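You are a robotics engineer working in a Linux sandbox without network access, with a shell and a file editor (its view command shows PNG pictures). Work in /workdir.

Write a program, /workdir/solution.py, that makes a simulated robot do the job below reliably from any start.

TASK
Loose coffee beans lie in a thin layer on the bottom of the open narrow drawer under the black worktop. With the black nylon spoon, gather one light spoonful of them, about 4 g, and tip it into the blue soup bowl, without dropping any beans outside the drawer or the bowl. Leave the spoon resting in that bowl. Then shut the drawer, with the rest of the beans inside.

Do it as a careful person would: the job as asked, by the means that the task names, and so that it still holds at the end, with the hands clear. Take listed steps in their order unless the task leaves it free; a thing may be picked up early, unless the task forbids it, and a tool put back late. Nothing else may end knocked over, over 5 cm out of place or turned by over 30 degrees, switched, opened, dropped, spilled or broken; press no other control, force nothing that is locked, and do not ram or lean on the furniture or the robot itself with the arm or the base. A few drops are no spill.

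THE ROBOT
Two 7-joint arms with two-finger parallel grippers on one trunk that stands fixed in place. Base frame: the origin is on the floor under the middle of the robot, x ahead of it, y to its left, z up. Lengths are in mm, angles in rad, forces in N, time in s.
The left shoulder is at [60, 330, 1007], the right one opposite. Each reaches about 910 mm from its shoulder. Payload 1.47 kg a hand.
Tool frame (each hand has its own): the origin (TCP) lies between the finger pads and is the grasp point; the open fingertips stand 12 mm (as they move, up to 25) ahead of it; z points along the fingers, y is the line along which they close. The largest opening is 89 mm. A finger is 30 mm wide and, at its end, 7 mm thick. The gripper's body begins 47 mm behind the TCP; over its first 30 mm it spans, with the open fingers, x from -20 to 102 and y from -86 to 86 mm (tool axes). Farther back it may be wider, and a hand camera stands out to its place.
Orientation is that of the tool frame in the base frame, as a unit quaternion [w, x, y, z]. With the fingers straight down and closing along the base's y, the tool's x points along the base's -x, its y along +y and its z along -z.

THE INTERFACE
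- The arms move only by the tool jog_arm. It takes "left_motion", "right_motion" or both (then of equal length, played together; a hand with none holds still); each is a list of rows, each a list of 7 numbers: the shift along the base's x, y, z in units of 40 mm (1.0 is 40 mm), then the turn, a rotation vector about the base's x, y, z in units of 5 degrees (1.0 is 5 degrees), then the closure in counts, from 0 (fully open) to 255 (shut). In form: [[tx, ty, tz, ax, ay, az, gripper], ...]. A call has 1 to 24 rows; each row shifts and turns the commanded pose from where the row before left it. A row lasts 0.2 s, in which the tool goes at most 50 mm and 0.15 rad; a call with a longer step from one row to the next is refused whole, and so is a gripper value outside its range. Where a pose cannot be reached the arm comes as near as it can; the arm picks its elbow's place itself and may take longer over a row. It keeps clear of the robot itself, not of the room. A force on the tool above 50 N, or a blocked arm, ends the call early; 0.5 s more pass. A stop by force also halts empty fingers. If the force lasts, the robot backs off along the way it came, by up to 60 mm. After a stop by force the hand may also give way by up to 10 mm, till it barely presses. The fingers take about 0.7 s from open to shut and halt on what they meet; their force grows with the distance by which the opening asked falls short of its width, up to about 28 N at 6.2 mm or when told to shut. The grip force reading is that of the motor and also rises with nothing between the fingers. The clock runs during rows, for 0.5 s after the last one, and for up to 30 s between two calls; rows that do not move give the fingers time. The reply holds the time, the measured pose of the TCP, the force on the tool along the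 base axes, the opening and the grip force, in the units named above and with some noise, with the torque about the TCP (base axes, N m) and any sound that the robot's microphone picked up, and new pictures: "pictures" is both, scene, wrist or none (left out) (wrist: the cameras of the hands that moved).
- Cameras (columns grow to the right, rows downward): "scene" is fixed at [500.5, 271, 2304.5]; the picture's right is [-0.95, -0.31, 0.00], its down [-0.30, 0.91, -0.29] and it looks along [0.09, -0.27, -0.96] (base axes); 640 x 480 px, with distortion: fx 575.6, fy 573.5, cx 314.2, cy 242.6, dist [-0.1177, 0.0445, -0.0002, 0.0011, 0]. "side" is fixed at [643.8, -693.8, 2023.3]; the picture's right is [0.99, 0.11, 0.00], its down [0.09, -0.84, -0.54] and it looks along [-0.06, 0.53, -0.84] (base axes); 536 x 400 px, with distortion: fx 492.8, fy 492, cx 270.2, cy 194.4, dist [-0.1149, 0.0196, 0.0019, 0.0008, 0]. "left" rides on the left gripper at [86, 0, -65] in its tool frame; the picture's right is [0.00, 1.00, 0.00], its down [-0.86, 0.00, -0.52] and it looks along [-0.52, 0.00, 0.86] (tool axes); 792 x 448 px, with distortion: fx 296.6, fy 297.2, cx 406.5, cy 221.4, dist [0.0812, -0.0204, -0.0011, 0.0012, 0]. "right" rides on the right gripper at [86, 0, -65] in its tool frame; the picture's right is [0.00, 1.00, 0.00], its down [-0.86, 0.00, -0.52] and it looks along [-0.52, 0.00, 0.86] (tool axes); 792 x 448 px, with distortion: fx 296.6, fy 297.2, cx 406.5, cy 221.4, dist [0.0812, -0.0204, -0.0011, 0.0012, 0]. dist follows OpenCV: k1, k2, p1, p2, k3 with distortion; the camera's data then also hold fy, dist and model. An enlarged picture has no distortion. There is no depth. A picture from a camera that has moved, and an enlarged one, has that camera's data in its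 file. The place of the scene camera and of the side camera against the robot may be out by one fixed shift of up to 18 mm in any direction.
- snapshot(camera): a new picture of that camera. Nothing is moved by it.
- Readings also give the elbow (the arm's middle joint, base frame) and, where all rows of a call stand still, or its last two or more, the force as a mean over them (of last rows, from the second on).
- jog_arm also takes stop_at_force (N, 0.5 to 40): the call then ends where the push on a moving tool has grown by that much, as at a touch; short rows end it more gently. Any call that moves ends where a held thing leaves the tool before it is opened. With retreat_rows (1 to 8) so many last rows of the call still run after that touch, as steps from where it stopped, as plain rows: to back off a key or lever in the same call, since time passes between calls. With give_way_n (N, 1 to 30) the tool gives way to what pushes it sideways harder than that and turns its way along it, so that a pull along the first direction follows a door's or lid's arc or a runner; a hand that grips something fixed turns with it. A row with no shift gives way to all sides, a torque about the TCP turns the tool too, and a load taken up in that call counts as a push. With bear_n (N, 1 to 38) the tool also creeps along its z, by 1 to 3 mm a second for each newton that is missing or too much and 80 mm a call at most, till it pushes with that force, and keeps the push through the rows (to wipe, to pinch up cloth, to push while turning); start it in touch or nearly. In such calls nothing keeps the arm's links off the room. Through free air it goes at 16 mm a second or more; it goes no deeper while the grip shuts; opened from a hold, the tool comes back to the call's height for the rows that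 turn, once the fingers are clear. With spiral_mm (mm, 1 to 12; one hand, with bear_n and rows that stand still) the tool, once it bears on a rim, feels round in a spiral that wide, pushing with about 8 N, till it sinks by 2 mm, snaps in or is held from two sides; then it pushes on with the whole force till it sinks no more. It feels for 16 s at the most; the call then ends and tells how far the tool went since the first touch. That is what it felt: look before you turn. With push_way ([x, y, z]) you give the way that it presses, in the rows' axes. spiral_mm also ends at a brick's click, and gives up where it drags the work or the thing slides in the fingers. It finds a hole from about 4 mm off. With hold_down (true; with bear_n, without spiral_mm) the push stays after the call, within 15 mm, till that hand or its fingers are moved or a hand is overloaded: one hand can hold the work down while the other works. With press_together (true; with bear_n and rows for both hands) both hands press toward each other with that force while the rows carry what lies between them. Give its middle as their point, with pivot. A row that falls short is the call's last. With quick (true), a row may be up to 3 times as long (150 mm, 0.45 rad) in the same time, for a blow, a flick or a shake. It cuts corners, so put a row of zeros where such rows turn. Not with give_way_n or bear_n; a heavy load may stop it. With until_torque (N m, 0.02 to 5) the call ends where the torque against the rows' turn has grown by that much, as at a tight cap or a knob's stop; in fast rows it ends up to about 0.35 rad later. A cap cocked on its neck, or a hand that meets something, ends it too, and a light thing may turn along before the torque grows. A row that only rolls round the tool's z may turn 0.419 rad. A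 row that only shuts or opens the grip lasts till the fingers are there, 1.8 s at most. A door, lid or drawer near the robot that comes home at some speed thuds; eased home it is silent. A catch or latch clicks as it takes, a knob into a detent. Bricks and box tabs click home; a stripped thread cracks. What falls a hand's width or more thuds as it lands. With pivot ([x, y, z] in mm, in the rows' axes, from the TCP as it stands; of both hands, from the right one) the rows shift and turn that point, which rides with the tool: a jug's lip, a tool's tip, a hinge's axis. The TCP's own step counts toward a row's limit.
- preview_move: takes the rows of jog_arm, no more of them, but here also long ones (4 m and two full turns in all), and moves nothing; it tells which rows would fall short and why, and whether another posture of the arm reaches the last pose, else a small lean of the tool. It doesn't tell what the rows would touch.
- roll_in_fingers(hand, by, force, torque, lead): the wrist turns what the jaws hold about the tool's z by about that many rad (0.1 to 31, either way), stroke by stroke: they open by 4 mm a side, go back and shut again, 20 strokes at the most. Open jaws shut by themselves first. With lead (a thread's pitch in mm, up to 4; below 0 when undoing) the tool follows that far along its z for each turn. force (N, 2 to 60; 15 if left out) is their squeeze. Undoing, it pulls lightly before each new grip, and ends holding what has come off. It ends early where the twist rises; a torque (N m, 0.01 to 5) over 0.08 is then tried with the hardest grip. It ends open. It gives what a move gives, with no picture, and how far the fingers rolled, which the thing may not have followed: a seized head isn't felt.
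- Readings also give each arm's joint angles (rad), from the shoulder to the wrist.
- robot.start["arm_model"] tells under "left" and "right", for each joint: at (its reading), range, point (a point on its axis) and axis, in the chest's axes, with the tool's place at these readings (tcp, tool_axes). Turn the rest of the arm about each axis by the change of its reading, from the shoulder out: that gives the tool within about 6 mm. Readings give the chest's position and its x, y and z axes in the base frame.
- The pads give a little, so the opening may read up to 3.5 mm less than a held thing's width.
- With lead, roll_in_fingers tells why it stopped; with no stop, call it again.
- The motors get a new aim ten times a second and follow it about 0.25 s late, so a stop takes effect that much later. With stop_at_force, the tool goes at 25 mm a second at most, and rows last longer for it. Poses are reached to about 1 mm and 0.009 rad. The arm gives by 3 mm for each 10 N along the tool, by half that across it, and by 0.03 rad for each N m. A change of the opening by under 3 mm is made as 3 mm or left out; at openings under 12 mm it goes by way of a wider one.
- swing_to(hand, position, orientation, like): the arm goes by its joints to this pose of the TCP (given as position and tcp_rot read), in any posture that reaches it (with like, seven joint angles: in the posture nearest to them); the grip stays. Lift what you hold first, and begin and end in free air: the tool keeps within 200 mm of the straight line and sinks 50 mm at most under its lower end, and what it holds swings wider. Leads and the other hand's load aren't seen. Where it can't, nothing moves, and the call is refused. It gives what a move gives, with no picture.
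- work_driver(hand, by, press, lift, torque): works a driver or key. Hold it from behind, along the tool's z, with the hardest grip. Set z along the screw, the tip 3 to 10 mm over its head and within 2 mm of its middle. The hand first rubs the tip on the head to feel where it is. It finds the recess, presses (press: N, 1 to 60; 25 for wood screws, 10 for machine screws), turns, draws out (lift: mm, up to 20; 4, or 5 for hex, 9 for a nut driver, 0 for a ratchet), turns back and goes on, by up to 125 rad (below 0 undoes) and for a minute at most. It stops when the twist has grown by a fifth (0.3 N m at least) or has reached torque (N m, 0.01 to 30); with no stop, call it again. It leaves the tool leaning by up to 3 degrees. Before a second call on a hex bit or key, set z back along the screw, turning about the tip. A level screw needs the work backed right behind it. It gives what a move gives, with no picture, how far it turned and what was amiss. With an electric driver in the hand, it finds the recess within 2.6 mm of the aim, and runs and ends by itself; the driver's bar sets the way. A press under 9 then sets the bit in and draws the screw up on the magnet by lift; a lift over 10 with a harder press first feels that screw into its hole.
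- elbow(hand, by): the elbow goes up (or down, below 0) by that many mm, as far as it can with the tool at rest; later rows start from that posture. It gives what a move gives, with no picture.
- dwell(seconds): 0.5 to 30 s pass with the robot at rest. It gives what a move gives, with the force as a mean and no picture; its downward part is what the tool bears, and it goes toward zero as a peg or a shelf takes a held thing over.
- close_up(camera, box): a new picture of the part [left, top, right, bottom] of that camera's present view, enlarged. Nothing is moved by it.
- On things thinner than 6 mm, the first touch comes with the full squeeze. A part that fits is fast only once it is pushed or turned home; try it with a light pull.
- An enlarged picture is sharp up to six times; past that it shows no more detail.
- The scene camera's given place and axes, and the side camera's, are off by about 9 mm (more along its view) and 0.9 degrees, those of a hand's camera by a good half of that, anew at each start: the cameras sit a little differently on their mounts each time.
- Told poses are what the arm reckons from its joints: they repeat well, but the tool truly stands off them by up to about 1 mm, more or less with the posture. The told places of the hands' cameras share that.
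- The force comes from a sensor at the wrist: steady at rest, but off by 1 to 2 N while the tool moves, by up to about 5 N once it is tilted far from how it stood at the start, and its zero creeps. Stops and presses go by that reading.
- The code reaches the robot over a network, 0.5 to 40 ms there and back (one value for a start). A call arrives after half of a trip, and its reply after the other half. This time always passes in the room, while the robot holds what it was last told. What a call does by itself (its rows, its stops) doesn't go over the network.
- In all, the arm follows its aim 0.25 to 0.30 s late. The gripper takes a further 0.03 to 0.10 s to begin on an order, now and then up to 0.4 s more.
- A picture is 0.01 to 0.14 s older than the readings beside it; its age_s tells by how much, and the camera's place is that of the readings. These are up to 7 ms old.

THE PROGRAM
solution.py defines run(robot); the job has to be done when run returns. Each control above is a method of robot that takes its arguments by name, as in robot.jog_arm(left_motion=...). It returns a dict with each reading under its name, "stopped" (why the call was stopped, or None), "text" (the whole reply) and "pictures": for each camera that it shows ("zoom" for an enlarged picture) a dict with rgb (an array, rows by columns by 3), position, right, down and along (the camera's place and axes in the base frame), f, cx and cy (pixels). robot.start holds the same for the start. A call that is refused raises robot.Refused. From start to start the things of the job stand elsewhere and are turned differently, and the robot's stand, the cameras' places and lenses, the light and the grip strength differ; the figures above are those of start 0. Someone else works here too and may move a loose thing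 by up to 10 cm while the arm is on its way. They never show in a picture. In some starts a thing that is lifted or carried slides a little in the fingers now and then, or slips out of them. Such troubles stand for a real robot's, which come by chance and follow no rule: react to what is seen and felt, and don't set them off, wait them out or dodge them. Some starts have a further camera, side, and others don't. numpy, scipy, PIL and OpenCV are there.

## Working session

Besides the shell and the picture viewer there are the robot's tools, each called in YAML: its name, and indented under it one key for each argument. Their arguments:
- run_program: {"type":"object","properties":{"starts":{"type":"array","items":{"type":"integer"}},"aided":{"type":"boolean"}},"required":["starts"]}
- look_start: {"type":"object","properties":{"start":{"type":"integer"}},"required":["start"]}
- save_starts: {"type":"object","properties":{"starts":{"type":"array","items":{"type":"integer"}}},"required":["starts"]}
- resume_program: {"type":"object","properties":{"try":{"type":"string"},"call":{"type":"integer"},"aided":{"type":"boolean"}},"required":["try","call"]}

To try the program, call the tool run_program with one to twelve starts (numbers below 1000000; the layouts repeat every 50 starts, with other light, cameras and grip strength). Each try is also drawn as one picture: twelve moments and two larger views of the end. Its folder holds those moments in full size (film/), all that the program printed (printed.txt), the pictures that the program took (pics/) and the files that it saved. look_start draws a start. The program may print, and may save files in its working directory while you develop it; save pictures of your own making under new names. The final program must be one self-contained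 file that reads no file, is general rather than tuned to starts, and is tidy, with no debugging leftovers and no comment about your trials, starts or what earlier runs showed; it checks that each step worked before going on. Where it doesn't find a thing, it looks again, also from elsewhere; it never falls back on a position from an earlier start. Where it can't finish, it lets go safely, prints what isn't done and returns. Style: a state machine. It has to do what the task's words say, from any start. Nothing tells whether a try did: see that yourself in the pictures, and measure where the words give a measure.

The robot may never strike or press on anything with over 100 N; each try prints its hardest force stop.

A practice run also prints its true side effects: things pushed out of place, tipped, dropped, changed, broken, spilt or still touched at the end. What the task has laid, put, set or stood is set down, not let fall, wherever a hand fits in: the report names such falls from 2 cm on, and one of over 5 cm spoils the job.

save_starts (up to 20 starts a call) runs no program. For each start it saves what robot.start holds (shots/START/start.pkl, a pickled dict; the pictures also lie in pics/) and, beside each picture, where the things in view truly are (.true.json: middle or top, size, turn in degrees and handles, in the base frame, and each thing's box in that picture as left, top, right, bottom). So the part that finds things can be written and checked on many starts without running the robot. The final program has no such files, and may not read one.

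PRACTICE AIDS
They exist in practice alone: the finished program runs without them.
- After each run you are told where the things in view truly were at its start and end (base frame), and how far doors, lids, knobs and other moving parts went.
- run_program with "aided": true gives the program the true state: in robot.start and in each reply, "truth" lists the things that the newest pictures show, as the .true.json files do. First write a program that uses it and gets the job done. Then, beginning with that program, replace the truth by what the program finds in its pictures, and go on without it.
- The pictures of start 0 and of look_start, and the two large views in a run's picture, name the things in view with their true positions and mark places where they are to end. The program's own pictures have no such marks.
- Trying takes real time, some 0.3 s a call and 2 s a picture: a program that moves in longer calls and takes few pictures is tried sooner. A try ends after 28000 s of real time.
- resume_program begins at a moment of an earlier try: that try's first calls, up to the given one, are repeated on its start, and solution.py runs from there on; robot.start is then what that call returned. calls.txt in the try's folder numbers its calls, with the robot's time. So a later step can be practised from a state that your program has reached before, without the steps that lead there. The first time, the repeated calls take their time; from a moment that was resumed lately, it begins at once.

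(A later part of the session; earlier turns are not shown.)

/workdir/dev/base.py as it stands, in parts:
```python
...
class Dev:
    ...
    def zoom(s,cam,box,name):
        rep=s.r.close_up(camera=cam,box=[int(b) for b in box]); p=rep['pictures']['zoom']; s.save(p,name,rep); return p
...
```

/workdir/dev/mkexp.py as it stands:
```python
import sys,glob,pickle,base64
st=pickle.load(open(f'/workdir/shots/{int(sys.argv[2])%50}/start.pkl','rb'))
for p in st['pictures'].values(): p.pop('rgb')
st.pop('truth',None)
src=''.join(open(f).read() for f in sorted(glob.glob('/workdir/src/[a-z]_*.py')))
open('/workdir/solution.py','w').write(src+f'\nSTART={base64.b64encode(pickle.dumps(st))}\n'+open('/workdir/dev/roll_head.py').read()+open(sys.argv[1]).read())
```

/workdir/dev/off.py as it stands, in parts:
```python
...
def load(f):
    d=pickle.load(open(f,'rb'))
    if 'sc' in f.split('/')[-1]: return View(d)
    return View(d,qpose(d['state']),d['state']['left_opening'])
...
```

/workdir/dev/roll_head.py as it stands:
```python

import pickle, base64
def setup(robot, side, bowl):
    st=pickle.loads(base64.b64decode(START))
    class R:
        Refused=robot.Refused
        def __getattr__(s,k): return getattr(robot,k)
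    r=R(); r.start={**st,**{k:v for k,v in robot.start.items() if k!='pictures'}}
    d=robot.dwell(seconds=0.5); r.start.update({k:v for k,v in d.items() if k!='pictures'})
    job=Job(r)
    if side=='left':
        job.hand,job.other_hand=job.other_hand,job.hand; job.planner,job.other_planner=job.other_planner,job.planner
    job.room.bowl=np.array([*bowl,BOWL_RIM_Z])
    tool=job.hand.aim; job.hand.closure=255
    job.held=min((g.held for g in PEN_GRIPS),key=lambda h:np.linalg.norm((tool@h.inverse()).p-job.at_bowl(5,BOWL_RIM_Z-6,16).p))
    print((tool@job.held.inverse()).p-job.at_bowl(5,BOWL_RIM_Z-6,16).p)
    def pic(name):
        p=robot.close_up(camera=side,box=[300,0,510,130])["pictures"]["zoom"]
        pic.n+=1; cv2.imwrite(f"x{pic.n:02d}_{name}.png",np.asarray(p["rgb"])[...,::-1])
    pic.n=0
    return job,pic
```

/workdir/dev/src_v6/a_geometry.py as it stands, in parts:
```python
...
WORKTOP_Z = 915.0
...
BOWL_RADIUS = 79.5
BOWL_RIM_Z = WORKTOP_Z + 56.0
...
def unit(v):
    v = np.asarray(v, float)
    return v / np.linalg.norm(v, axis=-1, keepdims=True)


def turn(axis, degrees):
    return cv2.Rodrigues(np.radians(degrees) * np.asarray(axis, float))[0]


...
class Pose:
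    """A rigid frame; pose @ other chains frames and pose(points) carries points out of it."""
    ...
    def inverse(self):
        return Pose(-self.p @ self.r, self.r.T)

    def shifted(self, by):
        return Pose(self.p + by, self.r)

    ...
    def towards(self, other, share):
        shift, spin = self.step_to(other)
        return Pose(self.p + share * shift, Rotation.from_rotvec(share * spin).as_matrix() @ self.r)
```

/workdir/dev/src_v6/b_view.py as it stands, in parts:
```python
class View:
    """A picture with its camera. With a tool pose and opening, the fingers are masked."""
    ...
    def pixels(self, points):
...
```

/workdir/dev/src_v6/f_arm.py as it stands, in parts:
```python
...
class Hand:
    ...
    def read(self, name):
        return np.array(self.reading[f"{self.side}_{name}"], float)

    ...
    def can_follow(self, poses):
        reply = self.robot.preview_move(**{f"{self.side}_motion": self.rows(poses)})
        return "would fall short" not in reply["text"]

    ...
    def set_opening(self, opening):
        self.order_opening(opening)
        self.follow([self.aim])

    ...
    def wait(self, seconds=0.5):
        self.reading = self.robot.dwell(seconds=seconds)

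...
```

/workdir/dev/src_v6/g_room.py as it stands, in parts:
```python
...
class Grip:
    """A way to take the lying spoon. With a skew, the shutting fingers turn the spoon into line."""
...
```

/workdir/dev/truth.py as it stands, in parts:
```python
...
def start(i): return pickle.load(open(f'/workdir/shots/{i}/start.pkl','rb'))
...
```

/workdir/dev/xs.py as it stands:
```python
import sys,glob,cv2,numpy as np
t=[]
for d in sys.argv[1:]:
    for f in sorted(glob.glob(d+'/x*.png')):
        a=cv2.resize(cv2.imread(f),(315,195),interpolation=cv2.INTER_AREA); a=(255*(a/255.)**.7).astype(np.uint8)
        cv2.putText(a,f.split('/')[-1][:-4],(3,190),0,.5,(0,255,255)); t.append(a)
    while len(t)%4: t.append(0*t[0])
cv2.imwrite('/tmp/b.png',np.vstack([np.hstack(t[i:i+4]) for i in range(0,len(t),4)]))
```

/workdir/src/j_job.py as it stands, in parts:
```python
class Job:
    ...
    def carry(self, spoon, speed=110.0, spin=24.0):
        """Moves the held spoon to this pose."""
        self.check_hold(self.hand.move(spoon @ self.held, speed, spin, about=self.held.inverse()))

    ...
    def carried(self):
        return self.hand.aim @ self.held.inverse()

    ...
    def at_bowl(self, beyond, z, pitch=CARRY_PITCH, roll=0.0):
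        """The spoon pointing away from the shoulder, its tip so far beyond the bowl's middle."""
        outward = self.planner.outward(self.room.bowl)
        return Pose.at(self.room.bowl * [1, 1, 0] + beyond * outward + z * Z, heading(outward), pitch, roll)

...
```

```bash
cd /workdir && python3 dev/build.py; python3 - <<'E'
import cv2,glob,numpy as np
rows=[]
for d in range(66,72):
    z=sorted(glob.glob(f'runs/0{d}_*/pics/*zoom.png'))[-2:]
    t=[cv2.resize((255*(cv2.imread(f)/255.)**.7).astype(np.uint8),(560,420))[60:360] for f in z]
    if len(t)<2: t.append(0*t[0])
    r=np.hstack(t); cv2.putText(r,z[0].split('/')[1],(3,14),0,.5,(0,255,255)); rows.append(r)
cv2.imwrite('/tmp/a.png',np.vstack(rows))
E
```

```text
1533 linesTraceback (most recent call last):
  File "<stdin>", line 6, in <module>
IndexError: list index out of range
```

View /tmp/a.png

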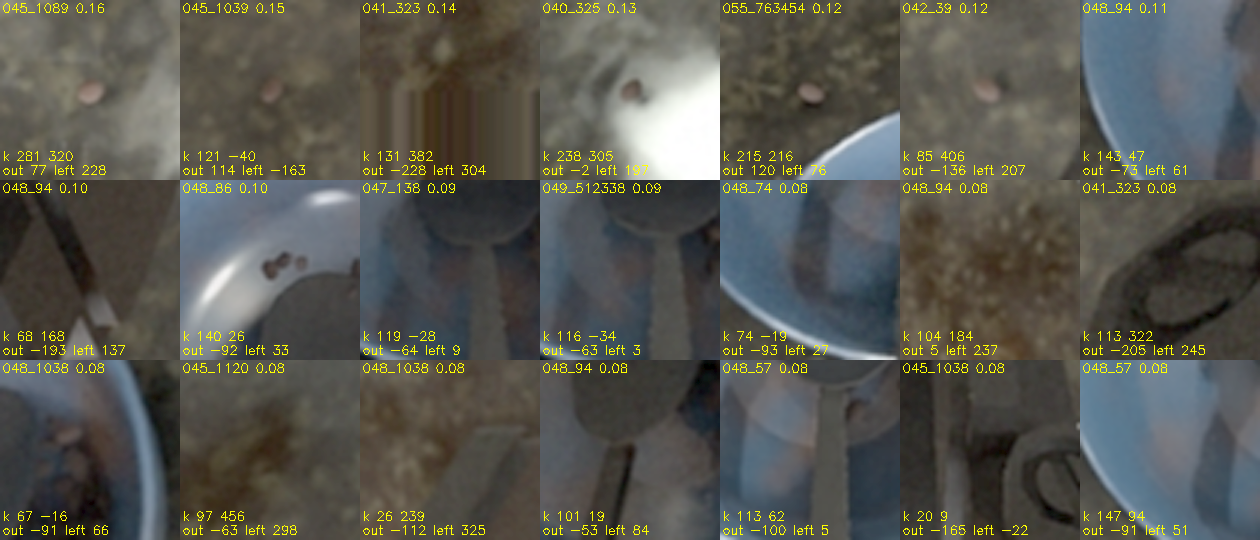

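```bash
cd /workdir && python3 - <<'E'
import cv2,glob,numpy as np
rows=[]
for d in range(67,73):
    z=sorted(glob.glob(f'runs/0{d}_*/pics/*zoom.png'))[-2:]
    t=[cv2.resize((255*(cv2.imread(f)/255.)**.7).astype(np.uint8),(560,420))[60:360] for f in z]
    if len(t)<2: t.append(0*t[0])
    r=np.hstack(t); cv2.putText(r,z[0].split('/')[1],(3,14),0,.5,(0,255,255)); rows.append(r)
cv2.imwrite('/tmp/a.png',np.vstack(rows))
E
```

```text
(no output)
```

View /tmp/a.png

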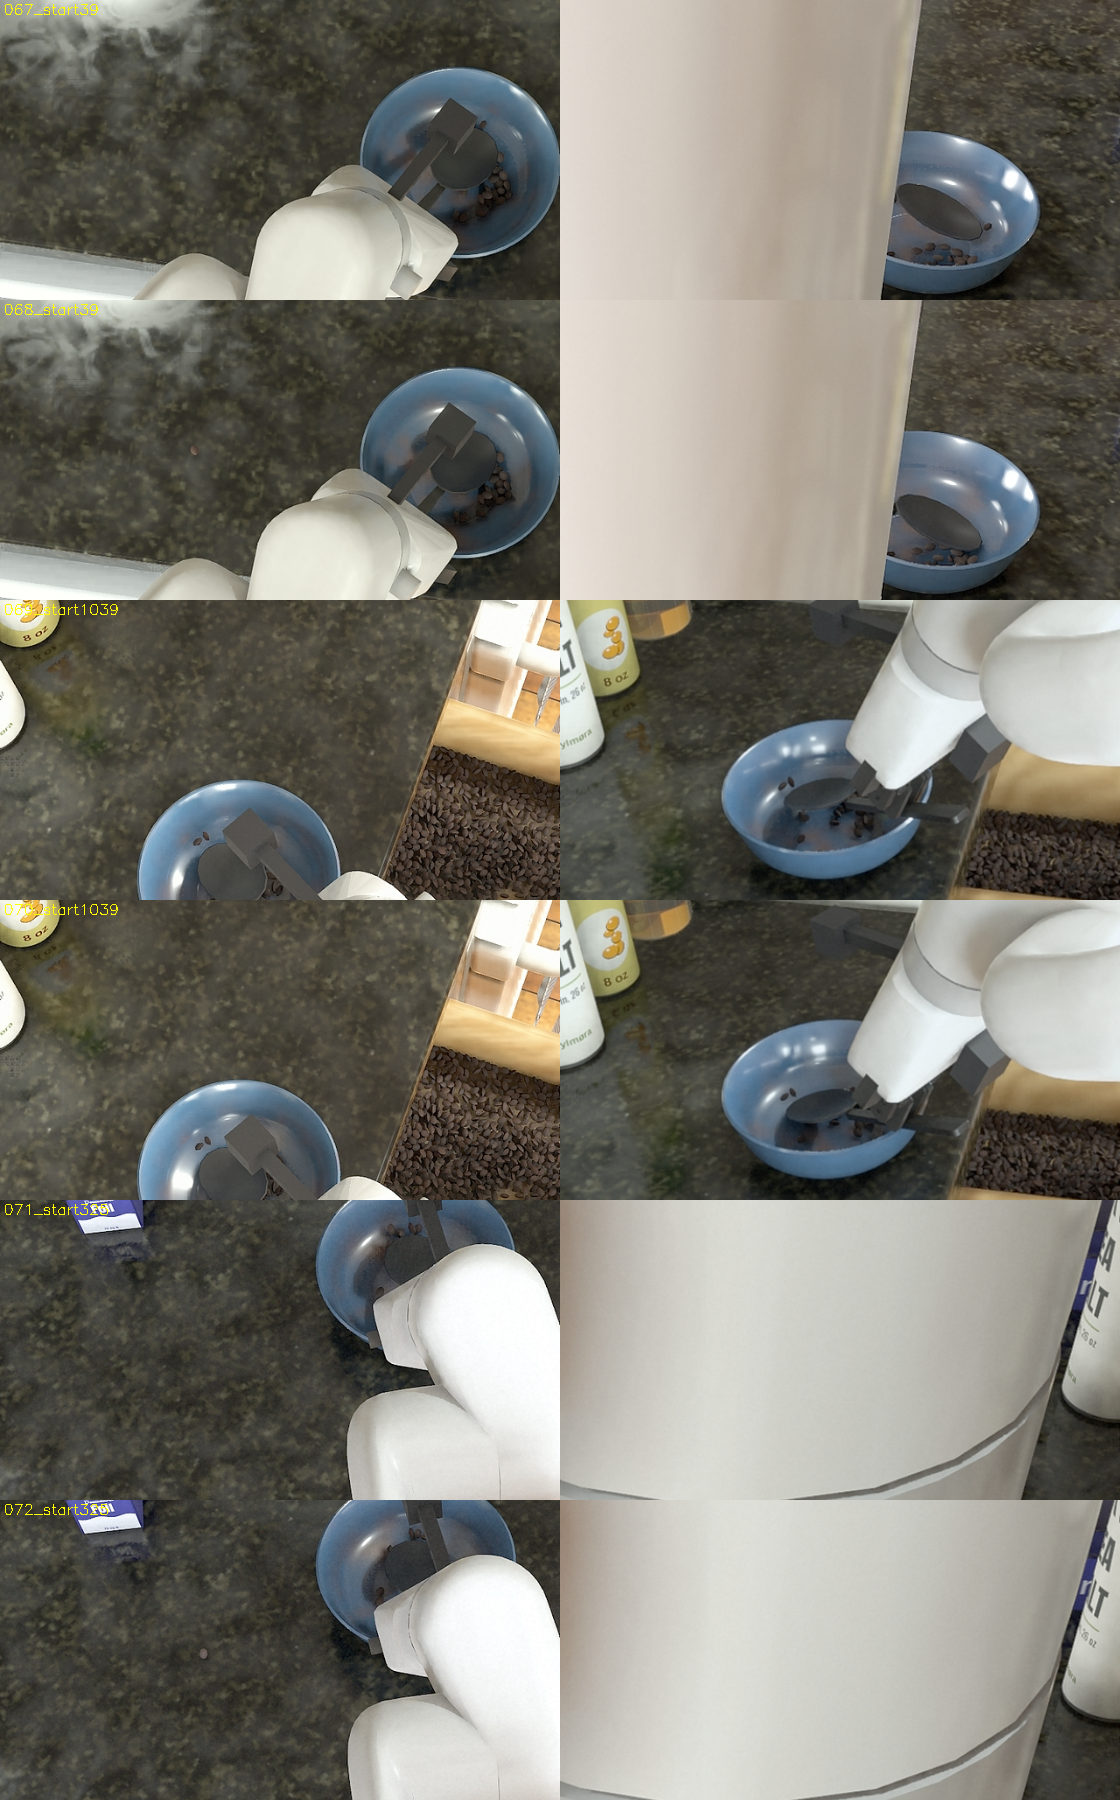

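```bash
cd /workdir && cat > dev/r4.py <<'E'
def run(robot):
    job,pic=setup(robot,SIDE,BOWL)
    low=job.carried
    def twisted(phi,e,beyond):
        level=job.at_bowl(beyond,BOWL_RIM_Z-8,e-40)
        return Pose(level.p,(level@job.held@Pose(r=turn(Z,phi))@job.held.inverse()).r)
    print(job.hand.read('joint angles'))
    for phi in (45,70,90,110,130,150):
        g=twisted(phi,56-phi*18/150,5-phi*20/150)
        if not job.hand.can_follow([g@job.held]): print('no',phi); break
        job.carry(g,70,22); pic(f'phi{phi} pitch {np.degrees(np.arcsin(-g.r[2,0])):.0f}')
        print(phi,(-g.r[2]).round(2),job.hand.read('joint angles'))
    job.carry(twisted(70,48,-5)); job.carry(low); pic('back')
E
(echo "SIDE,BOWL='left',(801,-47)"; cat dev/r4.py) > /tmp/r.py; python3 dev/mkexp.py /tmp/r.py 763454; python3 -c "
import pickle;m=pickle.load(open('shots/0/start.pkl','rb'))['arm_model']['left'];print(m if not isinstance(m,dict) else {k:v for k,v in m.items()})" | cut -c1-1200; sed -n '/^class Kinematics/,/^class Hand/p' src/f_arm.py
```

```text
{'at': [-0.68539, -0.05742, 0.12601, 1.2439, 0.00733, 1.95302, 2.58448], 'range': [[-3.05433, 3.05433], [-2.02458, 2.05949], [-3.05433, 3.05433], [-0.05236, 3.15905], [-3.05433, 3.05433], [-1.65806, 3.10669], [-3.05433, 3.05433]], 'point': [[60.0, 330.0, 0.0], [60.0, 330.0, 0.0], [47.0, 319.3, 292.5], [91.4, 347.1, 295.5], [336.7, 499.0, 495.7], [336.7, 499.0, 495.7], [401.3, 539.3, 398.8]], 'axis': [[0.0, 0.0, -1.0], [-0.6329, 0.7742, 0.0], [0.0445, 0.0364, -0.9983], [-0.5307, 0.8475, 0.0072], [-0.7873, -0.4898, -0.3746], [-0.5284, 0.849, 0.0005], [-0.0012, -0.0013, 1.0]], 'slides': [False, False, False, False, False, False, False], 'tcp': [401.5, 539.5, 249.0], 'tool_axes': [[-1.0, 0.0004, -0.0012], [0.0004, 1.0, 0.0013], [0.0012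, 0.0013, -1.0]]}
class Kinematics:
    """One arm's joints, for many postures at a time."""

    RELAXED = np.array([0.0, 0.3, 0.0, 1.3, 0.0, 0.8, 0.0])
    STRETCHED_ELBOW = 0.65
    STIFFNESS = np.array([0.02, 0.06, 0.2, 0.0, 0.1, 0.02, 0.02])

    def __init__(self, start, side):
        model = start["arm_model"][side]
        chest = Pose(start["chest position"], np.transpose(start["chest axes"]))
        self.zero = np.array(model["at"])
        self.low, self.high = np.transpose(model["range"]) + [[0.2], [-0.2]]
        self.points = chest(model["point"])
        self.axes = unit(model["axis"]) @ chest.r.T
        self.tool = chest @ Pose(model["tcp"], Rotation.from_matrix(np.transpose(model["tool_axes"])).as_matrix())
        self.shoulder = self.points[0]

    def forward(self, joints):
        """The tool's places and axes, and each joint's point and axis."""
        spin, shift = np.tile(np.eye(3), (len(joints), 1, 1)), np.zeros((len(joints), 3))
        points, axes = [], []
        for point, axis, angles in zip(self.points, self.axes, (joints - self.zero).T):
            points.append(spin @ point + shift)
            axes.append(spin @ axis)
            spin = spin @ Rotation.from_rotvec(angles[:, None] * axis).as_matrix()
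            shift = points[-1] - spin @ point
        return spin @ self.tool.p + shift, spin @ self.tool.r, np.stack(points, 1), np.stack(axes, 1)

    def poses(self, joints):
        return [Pose(p, r) for p, r in zip(*self.forward(joints)[:2])]

    def solve(self, poses, seed=None, rounds=45):
        """Joint angles for each pose, and which poses are reached with some room to spare."""
        places, spins = np.array([pose.p for pose in poses]), np.array([pose.r for pose in poses])
        if seed is None:
            wrists = places - 270 * spins[:, :, 2] - self.shoulder
            seed = np.tile(self.RELAXED, (len(poses), 1))
            seed[:, 0] = np.arctan2(wrists[:, 1], wrists[:, 0]) * self.axes[0, 2]
        joints = np.broadcast_to(seed, (len(poses), 7))
        for left in range(rounds, -1, -1):
            place, spin, points, axes = self.forward(joints)
            error = np.hstack([(places - place) / 300, Rotation.from_matrix(spins @ spin.swapaxes(1, 2)).as_rotvec()])
            size = np.linalg.norm(error, axis=1)
            columns = np.concatenate([np.cross(axes, place[:, None] - points) / 300, axes], 2)
            damping = (1e-4 + 0.02 * np.minimum(size, 1))[:, None, None] * np.eye(6)
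            inverse = columns @ np.linalg.inv(columns.swapaxes(1, 2) @ columns + damping)
            relax = (self.RELAXED - joints) * self.STIFFNESS * (left > 8)
            step = relax + np.einsum("nij,nj->ni", inverse, error - np.einsum("nij,ni->nj", columns, relax))
            step /= np.maximum(2 * np.abs(step).max(1, keepdims=True), 1)
            joints = np.clip(joints + step, self.low, self.high)
        return joints, (size < 0.003) & (joints[:, 3] > self.STRETCHED_ELBOW)


class Hand:
```

resume_program:
  try: "055_start763454"
  call: 65

```text
start 763454: the program ran to its end; ended at 148 s after 22 calls; force stops 0; side effects: pan spoon is still touched; picture: runs/073_start763454/film.png
truly, at the start (base frame, mm): nylon spoon middle [890.0, 166.0, 919.0], turned 113.0 degrees; narrow cabinet drawer middle [503.0, -200.0, 767.0], slid to 420.0 (shut 0.0, open 430.0); soup bowl middle [801.0, -47.0, 943.0], turned -1.0 degrees
truly, at the end (base frame, mm): nylon spoon middle [717.0, -4.0, 989.0], turned -117.0 degrees; narrow cabinet drawer middle [503.0, -200.0, 767.0], slid to 420.0 (shut 0.0, open 430.0); soup bowl middle [801.0, -47.0, 943.0], turned -1.0 degrees; dishwasher cycle button middle [708.0, 53.0, 812.0], slid to -0.0 (shut 0.0, open 2.0); dishwasher dry button middle [704.0, 23.0, 805.0], slid to -0.0 (shut 0.0, open 2.0); dishwasher start button middle [700.0, -11.0, 805.0], slid to -0.0 (shut 0.0, open 2.0); sea salt canister middle [1076.0, -184.0, 1023.0], turned -139.0 degrees
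truly, parts that move: narrow cabinet drawer slides from 0 (shut) to 430 (open) mm: 420 at the start, 420 to 420 on the way, 420 at the end; dishwasher cycle button slides from 0 (shut) to 2 (open) mm: -0 at the start, -0 to -0 on the way, -0 at the end; dishwasher dry button slides from 0 (shut) to 2 (open) mm: -0 at the start, -0 to -0 on the way, -0 at the end; sign slider slides from 0 (shut) to 88 (open) mm: -0 at the start, -0 to -0 on the way, -0 at the end; dishwasher start button slides from 0 (shut) to 2 (open) mm: -0 at the start, -0 to -0 on the way, -0 at the end
[-3.13545872  1.70047077 -0.06074268]
[ 0.993  0.429 -0.616  1.634  0.422  0.579 -0.26 ]
45 [ 0.3  -0.45 -0.84] [ 0.714  0.4   -0.375  1.674  0.428  0.433 -1.168]
70 [ 0.42 -0.63 -0.65] [ 0.578  0.417 -0.246  1.625  0.407  0.393 -1.618]
90 [ 0.54 -0.7  -0.46] [ 0.49   0.436 -0.155  1.574  0.36   0.374 -1.948]
110 [ 0.68 -0.69 -0.24] [ 0.463  0.452 -0.112  1.532  0.326  0.344 -2.26 ]
130 [ 0.81 -0.58 -0.04] [ 0.421  0.454 -0.037  1.511  0.236  0.318 -2.532]
150 [ 0.91 -0.39  0.13] [ 0.398  0.445  0.026  1.529  0.126  0.26  -2.779]
```

```bash
cd /workdir && python3 dev/xs.py $(ls -d runs/* | tail -1)
```

```text
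(no output)
```

View /tmp/b.png

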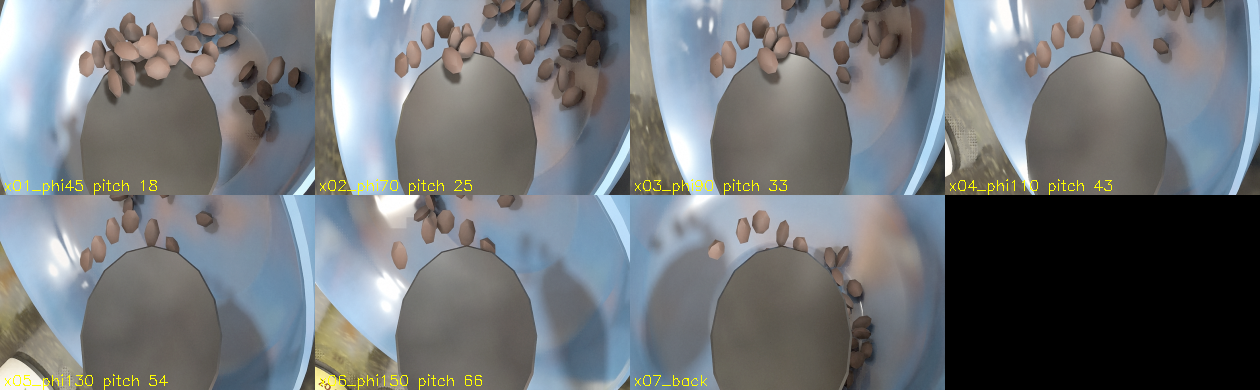

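```bash
cd /workdir && cat > dev/r5.py <<'E'
def run(robot):
    job,pic=setup(robot,SIDE,BOWL)
    low=job.carried
    def twisted(phi,e,beyond):
        level=job.at_bowl(beyond,BOWL_RIM_Z-6,e-40)
        return Pose(level.p,(level@job.held@Pose(r=turn(Z,phi))@job.held.inverse()).r)
    for phi,e,p in SEQ:
        g=twisted(phi,e,0)
        if not job.hand.can_follow([job.carried.towards(g,.5)@job.held,g@job.held]): print('no',phi,e); continue
        job.carry(g,90,30)
        if p: pic(f'{phi} {e} g '+' '.join('%.1f'%v for v in -g.r[2]))
        print(phi,e,job.hand.read('joint angles')[4:])
    job.carry(low); pic('back')
E
(echo "SIDE,BOWL='left',(801,-47); SEQ=[(70,45,0),(140,30,1),(140,18,1),(140,8,1),(140,0,1),(160,0,1),(120,5,1),(70,40,0),(0,56,1),(-45,45,1),(-70,40,1),(-100,25,1),(-130,10,1),(-160,0,1),(-70,40,0)]"; cat dev/r5.py) > /tmp/r.py; python3 dev/mkexp.py /tmp/r.py 763454
```

```text
(no output)
```

resume_program:
  try: "055_start763454"
  call: 65

```text
start 763454: the program ran to its end; ended at 167 s after 45 calls; force stops 0; side effects: pan spoon is still touched; picture: runs/074_start763454/film.png
truly, at the start (base frame, mm): nylon spoon middle [890.0, 166.0, 919.0], turned 113.0 degrees; narrow cabinet drawer middle [503.0, -200.0, 767.0], slid to 420.0 (shut 0.0, open 430.0); soup bowl middle [801.0, -47.0, 943.0], turned -1.0 degrees
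truly, at the end (base frame, mm): nylon spoon middle [718.0, -5.0, 989.0], turned -117.0 degrees; narrow cabinet drawer middle [503.0, -200.0, 767.0], slid to 420.0 (shut 0.0, open 430.0); soup bowl middle [801.0, -47.0, 943.0], turned -1.0 degrees; dishwasher cycle button middle [708.0, 53.0, 812.0], slid to -0.0 (shut 0.0, open 2.0); dishwasher dry button middle [704.0, 23.0, 805.0], slid to -0.0 (shut 0.0, open 2.0); dishwasher start button middle [700.0, -11.0, 805.0], slid to -0.0 (shut 0.0, open 2.0); sea salt canister middle [1076.0, -184.0, 1023.0], turned -139.0 degrees
truly, parts that move: narrow cabinet drawer slides from 0 (shut) to 430 (open) mm: 420 at the start, 420 to 420 on the way, 420 at the end; dishwasher cycle button slides from 0 (shut) to 2 (open) mm: -0 at the start, -0 to -0 on the way, -0 at the end; dishwasher dry button slides from 0 (shut) to 2 (open) mm: -0 at the start, -0 to -0 on the way, -0 at the end; sign slider slides from 0 (shut) to 88 (open) mm: -0 at the start, -0 to -0 on the way, -0 at the end; dishwasher start button slides from 0 (shut) to 2 (open) mm: -0 at the start, -0 to -0 on the way, -0 at the end
[-3.13545872  1.70047077 -0.06074268]
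70 45 [ 0.428  0.305 -1.655]
140 30 [ 0.075 -0.033 -2.62 ]
140 18 [ 0.014 -0.464 -2.634]
140 8 [-0.065 -0.784 -2.616]
140 0 [-0.117 -1.026 -2.653]
160 0 [-0.068 -1.023 -2.866]
120 5 [-0.155 -0.92  -2.197]
70 40 [ 0.447  0.12  -1.712]
0 56 [ 0.396  0.583 -0.244]
-45 45 [0.581 0.26  0.475]
-70 40 [0.775 0.192 0.805]
-100 25 [ 1.007 -0.426  0.752]
-130 10 [ 0.401 -0.864  1.496]
-160 0 [ 0.094 -1.073  1.946]
-70 40 [0.175 0.105 1.246]
```

```bash
cd /workdir && python3 dev/xs.py $(ls -d runs/* | tail -1)
```

```text
(no output)
```

View /tmp/b.png

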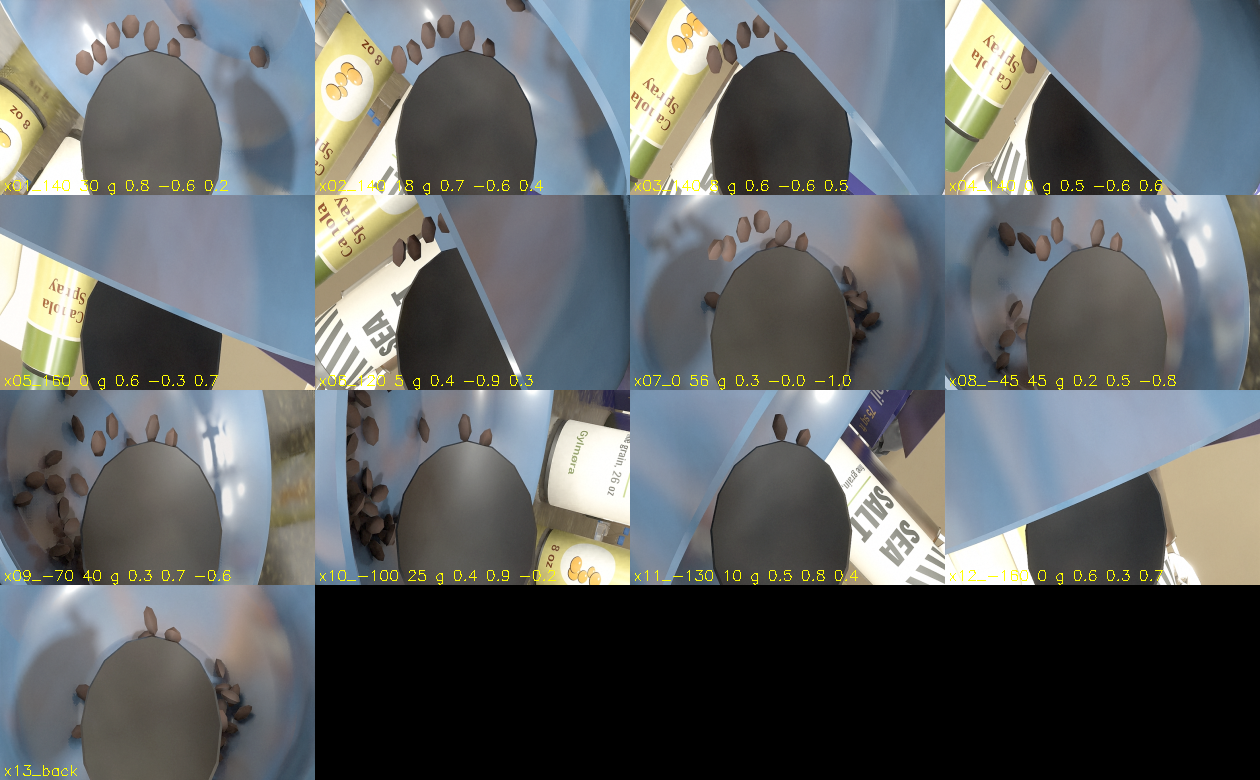

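```bash
cd /workdir && cat >> dev/roll_head.py <<'E'
def fixed(robot,name,P,half,label,pic):
    if name not in fixed.c: fixed.c[name]=robot.snapshot(camera=name)["pictures"][name]
    v=View(fixed.c[name]); u,w=v.pixels(np.array(P,float)); h=half*v.focal[0]/np.linalg.norm(v.camera.p-P)
    p=robot.close_up(camera=name,box=[int(u-h),int(w-h*.62),int(u+h),int(w+h*.62)])["pictures"]["zoom"]
    pic.n+=1; cv2.imwrite(f"x{pic.n:02d}_{label}.png",np.asarray(p["rgb"])[...,::-1])
fixed.c={}
E
cat > dev/r6.py <<'E'
def run(robot):
    job,pic=setup(robot,SIDE,BOWL)
    laid=job.at_bowl(2 - BOWL_RADIUS, BOWL_RIM_Z + 9, 24) @ Pose(133 * X)
    for h in (12,8,6,4,3,2,1,0):
        job.carry(laid.shifted(h*Z),50 if h==12 else 3); job.hand.wait(); pic(f'h{h} f'+str(job.hand.read('contact_force')))
        fixed(robot,'side',laid(-15*X),70,f'h{h}',pic)
E
(echo "SIDE,BOWL='left',(694,-71)"; cat dev/r6.py) > /tmp/r.py; python3 dev/mkexp.py /tmp/r.py 39
```

```text
(no output)
```

resume_program:
  try: "042_start39"
  call: 99

```text
start 39: the program ran to its end; ended at 213 s after 34 calls; force stops 0; side effects: pan spoon is still touched; picture: runs/075_start39/film.png
truly, at the start (base frame, mm): nylon spoon middle [673.0, 266.0, 919.0], turned 28.0 degrees; narrow cabinet drawer middle [382.0, -214.0, 767.0], slid to 420.0 (shut 0.0, open 430.0); soup bowl middle [694.0, -71.0, 943.0], turned -99.0 degrees; dishwasher cycle button middle [570.0, 51.0, 812.0], slid to -0.0 (shut 0.0, open 2.0)
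truly, at the end (base frame, mm): nylon spoon middle [653.0, -45.0, 964.0], turned -122.0 degrees; narrow cabinet drawer middle [382.0, -214.0, 767.0], slid to 420.0 (shut 0.0, open 430.0); soup bowl middle [694.0, -70.0, 944.0], turned -99.0 degrees; dishwasher start button middle [567.0, -13.0, 805.0], slid to -0.0 (shut 0.0, open 2.0); dishwasher dry button middle [569.0, 21.0, 805.0], slid to -0.0 (shut 0.0, open 2.0); dishwasher cycle button middle [570.0, 51.0, 812.0], slid to -0.0 (shut 0.0, open 2.0); sea salt canister middle [953.0, -161.0, 1023.0], turned -135.0 degrees; cooking spray can middle [953.0, -259.0, 1021.0], turned -133.0 degrees; spray can cap middle [953.0, -259.0, 1144.0], turned -133.0 degrees; peppercorn jar middle [1032.0, -181.0, 985.0], turned -93.0 degrees; oil bottle middle [936.0, -353.0, 1021.0], turned -83.0 degrees
truly, parts that move: narrow cabinet drawer slides from 0 (shut) to 430 (open) mm: 420 at the start, 420 to 420 on the way, 420 at the end; dishwasher cycle button slides from 0 (shut) to 2 (open) mm: -0 at the start, -0 to -0 on the way, -0 at the end; dishwasher start button slides from 0 (shut) to 2 (open) mm: -0 at the start, -0 to -0 on the way, -0 at the end; dishwasher dry button slides from 0 (shut) to 2 (open) mm: -0 at the start, -0 to -0 on the way, -0 at the end; front left burner knob turns from 0 (shut) to 200 (open) degrees: 0 at the start, 0 to 0 on the way, 0 at the end; foil box lid turns from 0 (shut) to 130 (open) degrees: 58 at the start, 58 to 58 on the way, 58 at the end; sign slider slides from 0 (shut) to 88 (open) mm: -0 at the start, -0 to -0 on the way, -0 at the end; back left burner knob turns from 0 (shut) to 200 (open) degrees: 0 at the start, 0 to 0 on the way, 0 at the end
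[-0.97644282  0.38207924  2.12198073]
```

```bash
cd /workdir && python3 dev/xs.py $(ls -d runs/* | tail -1)
```

```text
(no output)
```

View /tmp/b.png

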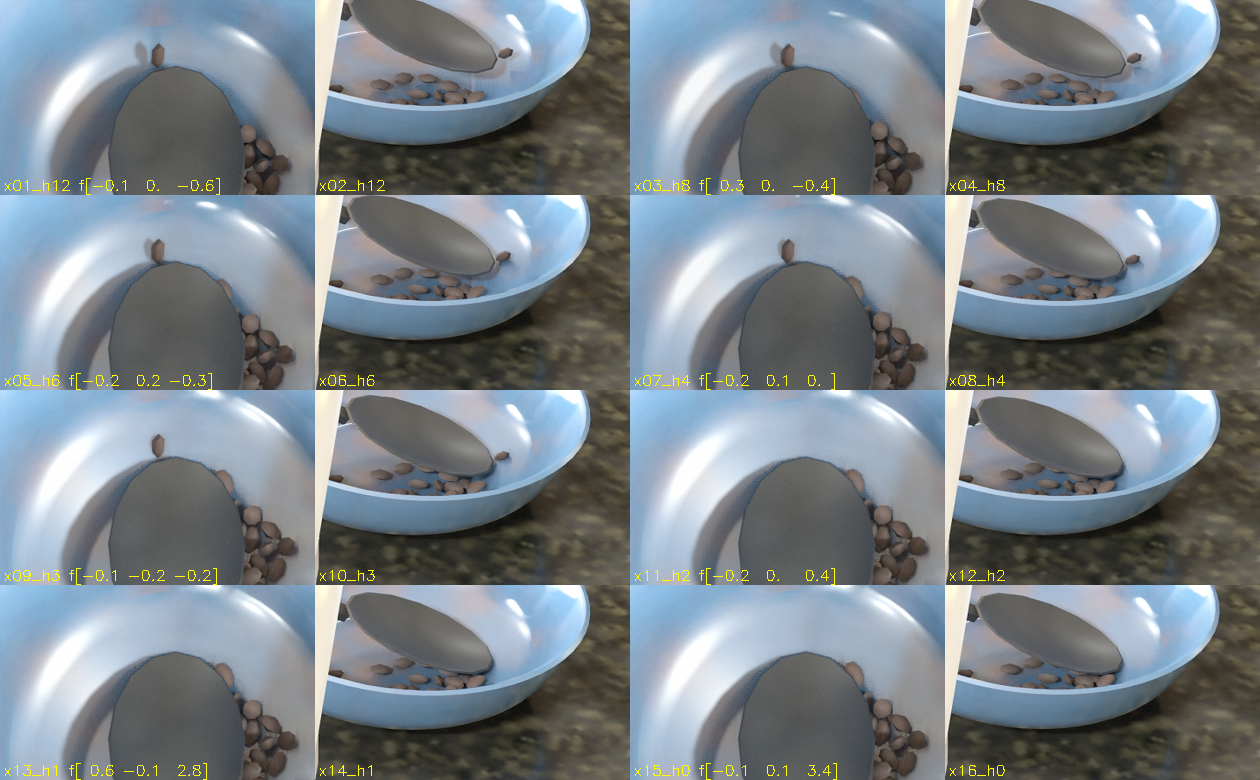

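```bash
cd /workdir && cat > dev/r7.py <<'E'
def run(robot):
    job,pic=setup(robot,SIDE,BOWL); hand=job.hand
    for r in RS:
        g=job.at_bowl(r,WORKTOP_Z+17,PITCH)
        if not hand.can_follow([g@job.held]): print('no',r); continue
        job.carry(g,50); hand.wait(); f0=hand.read('contact_force')[2]
        for k in range(14):
            job.carry(job.carried.shifted(-Z),5)
            if hand.read('contact_force')[2]-f0>1.2: break
        print(r,'tip z',job.carried.p[2]-WORKTOP_Z,hand.read('contact_force'),hand.read('torque'))
        pic(f'r{r}'); fixed(robot,'side',job.carried(-15*X),70,f'r{r}',pic)
        job.carry(g,20)
    laid=job.at_bowl(2 - BOWL_RADIUS, BOWL_RIM_Z + 9, 25) @ Pose(INSIDE * X)
    job.carry(laid.shifted(8*Z),30); job.carry(laid,12); print('middle',laid(-100*X))
    pic('laid'); fixed(robot,'side',laid(-15*X),70,'laid',pic)
    hand.set_opening(Grip.opening); hand.wait(2)
    pic('free'); fixed(robot,'side',laid(-15*X),70,'free',pic)
E
(echo "SIDE,BOWL='left',(694,-71); RS=(24,29,34,38); PITCH=29; INSIDE=116"; cat dev/r7.py) > /tmp/r.py; python3 dev/mkexp.py /tmp/r.py 39
```

```text
(no output)
```

resume_program:
  try: "042_start39"
  call: 99

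```text
start 39: the program ran to its end; ended at 257 s after 76 calls; force stops 0; side effects: none; picture: runs/076_start39/film.png
truly, at the start (base frame, mm): nylon spoon middle [673.0, 266.0, 919.0], turned 28.0 degrees; narrow cabinet drawer middle [382.0, -214.0, 767.0], slid to 420.0 (shut 0.0, open 430.0); soup bowl middle [694.0, -71.0, 943.0], turned -99.0 degrees; dishwasher cycle button middle [570.0, 51.0, 812.0], slid to -0.0 (shut 0.0, open 2.0)
truly, at the end (base frame, mm): nylon spoon middle [654.0, -43.0, 964.0], turned -121.0 degrees; narrow cabinet drawer middle [382.0, -214.0, 767.0], slid to 420.0 (shut 0.0, open 430.0); soup bowl middle [694.0, -71.0, 943.0], turned -99.0 degrees; sea salt canister middle [953.0, -161.0, 1023.0], turned -135.0 degrees; cooking spray can middle [953.0, -259.0, 1021.0], turned -133.0 degrees; spray can cap middle [953.0, -259.0, 1144.0], turned -133.0 degrees
truly, parts that move: narrow cabinet drawer slides from 0 (shut) to 430 (open) mm: 420 at the start, 420 to 420 on the way, 420 at the end; dishwasher cycle button slides from 0 (shut) to 2 (open) mm: -0 at the start, -0 to -0 on the way, -0 at the end
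[-0.77644282  0.38207924  2.12198073]
24 tip z 10.0 [ 0.  -0.4  2.1] [ 0.03 -0.09  0.03]
29 tip z 8.0 [ 0.3 -0.3  1.9] [ 0.01 -0.04  0.02]
34 tip z 5.0 [ 0.5 -0.2  1.4] [-0.04 -0.08  0.01]
38 tip z 3.0 [ 0.2 -0.5  0.8] [ 0.   -0.1   0.03]
middle [640.76174413 -37.31659735 973.23810781]
```

```bash
cd /workdir && python3 dev/xs.py $(ls -d runs/* | tail -1)
```

```text
(no output)
```

View /tmp/b.png

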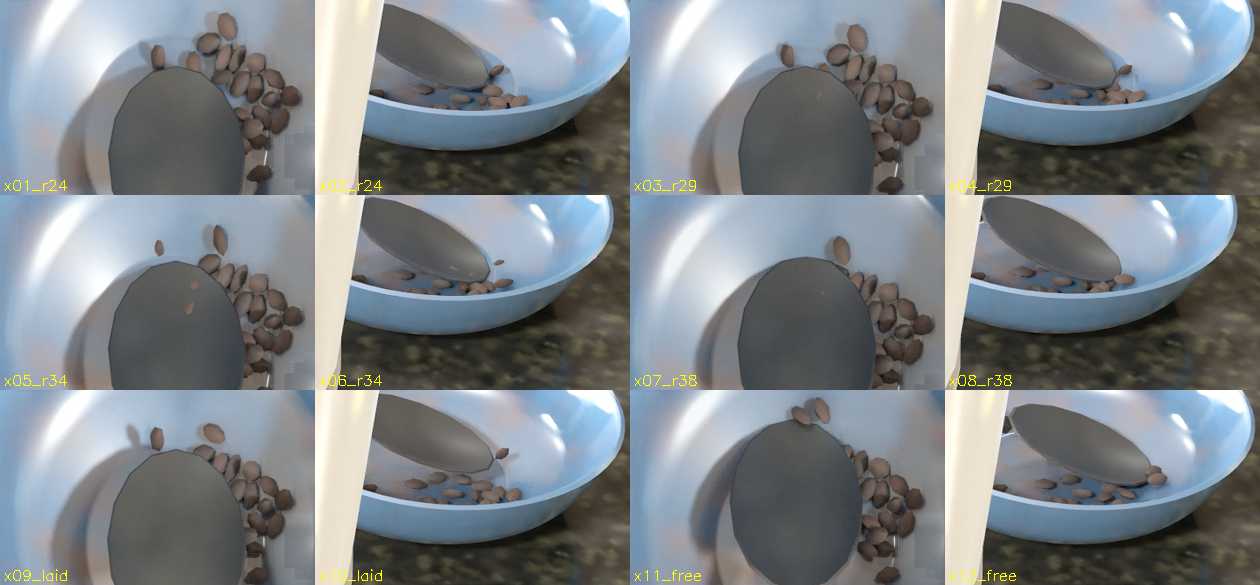

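```bash
cd /workdir && cat > dev/r8.py <<'E'
def run(robot):
    job,pic=setup(robot,SIDE,BOWL); hand=job.hand
    low=job.carried
    def twisted(phi,e,beyond,z=BOWL_RIM_Z-6):
        level=job.at_bowl(beyond,z,e-40)
        return Pose(level.p,(level@job.held@Pose(r=turn(Z,phi))@job.held.inverse()).r)
    job.carry(twisted(PHI/2,48,0),90,30); job.carry(twisted(PHI,E,0),90,30)
    for z in ZS:
        g=twisted(PHI,E,10,WORKTOP_Z+z); job.carry(g,30 if z==ZS[0] else 6)
        if SWEEP:
            side=unit(np.cross(g.r[:,2],Z))
            for s in (1,-1,0): job.carry(g.shifted(s*SWEEP*side),40)
        pic(f'z{z} '+str(hand.read('contact_force')))
    job.carry(twisted(PHI,E,0),40); pic('up')
    job.carry(twisted(PHI/2,48,0),90,30); job.carry(low,90,30); pic('back')
E
(echo "SIDE,BOWL='left',(801,-47); PHI=160; E=40; SWEEP=0; ZS=(28,24,21,18,16,14)"; cat dev/r8.py) > /tmp/r.py; python3 dev/mkexp.py /tmp/r.py 763454
```

```text
(no output)
```

resume_program:
  try: "055_start763454"
  call: 69

```text
start 763454: the program ran to its end; ended at 160 s after 20 calls; force stops 0; side effects: pan spoon is still touched; picture: runs/077_start763454/film.png
truly, at the start (base frame, mm): nylon spoon middle [890.0, 166.0, 919.0], turned 113.0 degrees; narrow cabinet drawer middle [503.0, -200.0, 767.0], slid to 420.0 (shut 0.0, open 430.0); soup bowl middle [801.0, -47.0, 943.0], turned -1.0 degrees
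truly, at the end (base frame, mm): nylon spoon middle [718.0, -5.0, 989.0], turned -117.0 degrees; narrow cabinet drawer middle [503.0, -200.0, 767.0], slid to 420.0 (shut 0.0, open 430.0); soup bowl middle [801.0, -47.0, 943.0], turned -1.0 degrees; dishwasher cycle button middle [708.0, 53.0, 812.0], slid to -0.0 (shut 0.0, open 2.0); dishwasher dry button middle [704.0, 23.0, 805.0], slid to -0.0 (shut 0.0, open 2.0); dishwasher start button middle [700.0, -11.0, 805.0], slid to -0.0 (shut 0.0, open 2.0); sea salt canister middle [1076.0, -184.0, 1023.0], turned -139.0 degrees
truly, parts that move: narrow cabinet drawer slides from 0 (shut) to 430 (open) mm: 420 at the start, 420 to 420 on the way, 420 at the end; dishwasher cycle button slides from 0 (shut) to 2 (open) mm: -0 at the start, -0 to -0 on the way, -0 at the end; dishwasher dry button slides from 0 (shut) to 2 (open) mm: -0 at the start, -0 to -0 on the way, -0 at the end; dishwasher start button slides from 0 (shut) to 2 (open) mm: -0 at the start, -0 to -0 on the way, -0 at the end
[-3.70672904  1.90805808 -0.31204368]
```

```bash
cd /workdir && (echo "SIDE,BOWL='left',(801,-47); PHI=160; E=40; SWEEP=12; ZS=(28,24,21,18,16,14)"; cat dev/r8.py) > /tmp/r.py; python3 dev/mkexp.py /tmp/r.py 763454
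```

```text
(no output)
```

resume_program:
  try: "055_start763454"
  call: 69

```text
start 763454: the program ran to its end; ended at 183 s after 38 calls; force stops 0; side effects: pan spoon is still touched; picture: runs/078_start763454/film.png
truly, at the start (base frame, mm): nylon spoon middle [890.0, 166.0, 919.0], turned 113.0 degrees; narrow cabinet drawer middle [503.0, -200.0, 767.0], slid to 420.0 (shut 0.0, open 430.0); soup bowl middle [801.0, -47.0, 943.0], turned -1.0 degrees
truly, at the end (base frame, mm): nylon spoon middle [716.0, -6.0, 989.0], turned -117.0 degrees; narrow cabinet drawer middle [503.0, -200.0, 767.0], slid to 420.0 (shut 0.0, open 430.0); soup bowl middle [801.0, -47.0, 943.0], turned -1.0 degrees; dishwasher cycle button middle [708.0, 53.0, 812.0], slid to -0.0 (shut 0.0, open 2.0); dishwasher dry button middle [704.0, 23.0, 805.0], slid to -0.0 (shut 0.0, open 2.0); dishwasher start button middle [700.0, -11.0, 805.0], slid to -0.0 (shut 0.0, open 2.0); sea salt canister middle [1076.0, -184.0, 1023.0], turned -139.0 degrees
truly, parts that move: narrow cabinet drawer slides from 0 (shut) to 430 (open) mm: 420 at the start, 420 to 420 on the way, 420 at the end; dishwasher cycle button slides from 0 (shut) to 2 (open) mm: -0 at the start, -0 to -0 on the way, -0 at the end; dishwasher dry button slides from 0 (shut) to 2 (open) mm: -0 at the start, -0 to -0 on the way, -0 at the end; dishwasher start button slides from 0 (shut) to 2 (open) mm: -0 at the start, -0 to -0 on the way, -0 at the end
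[-3.70672904  1.90805808 -0.31204368]
```

```bash
cd /workdir && python3 dev/xs.py $(ls -d runs/* | tail -2)
```

```text
(no output)
```

View /tmp/b.png

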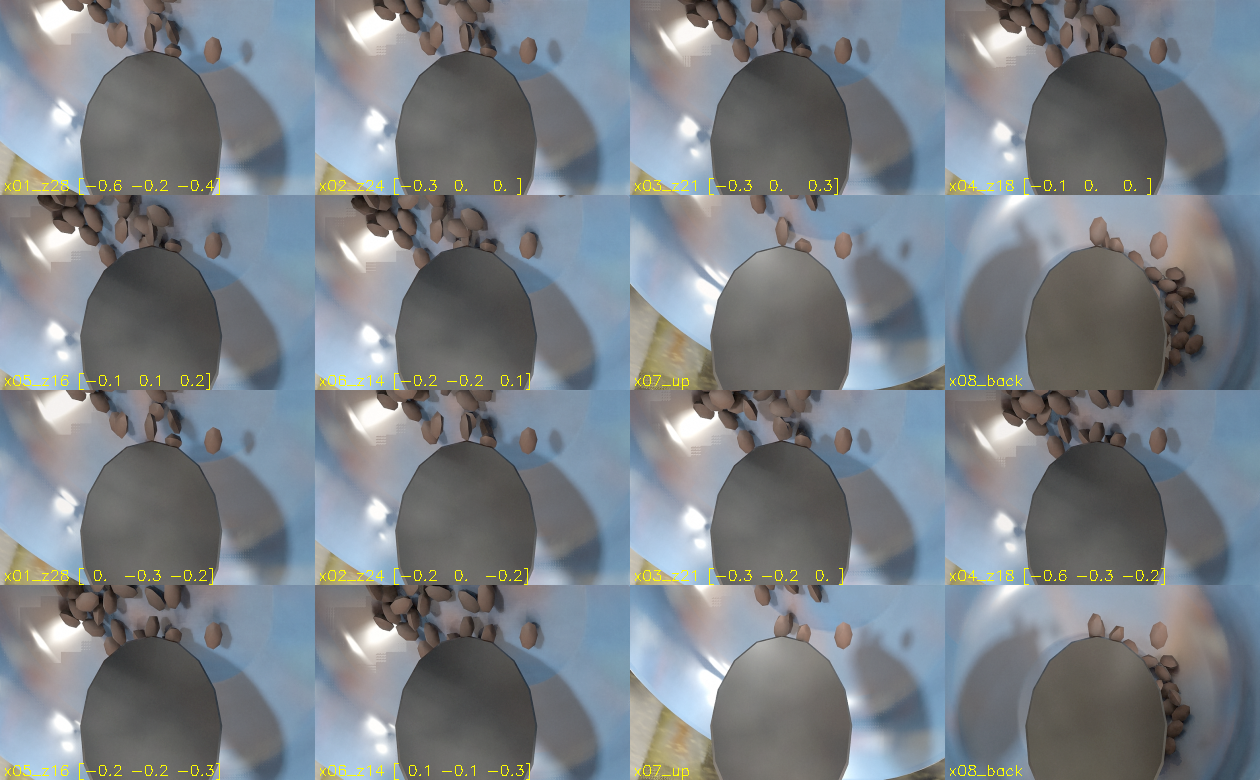

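```bash
cd /workdir && cat > dev/r9.py <<'E'
def run(robot):
    job,pic=setup(robot,SIDE,BOWL); hand=job.hand
    for r,z,p in ((22,22,27),(22,11,29),(28,11,27.5),(32,11,26.5),(35,11,26),(38,11.3,25.3),(41,12,24.6),(44,13.3,24)):
        job.carry(job.at_bowl(r,WORKTOP_Z+z,p),40 if z>20 else 12); pic(f'r{r} '+str(hand.read('contact_force')))
E
(echo "SIDE,BOWL='left',(801,-47)"; cat dev/r9.py) > /tmp/r.py; python3 dev/mkexp.py /tmp/r.py 763454
```

```text
(no output)
```

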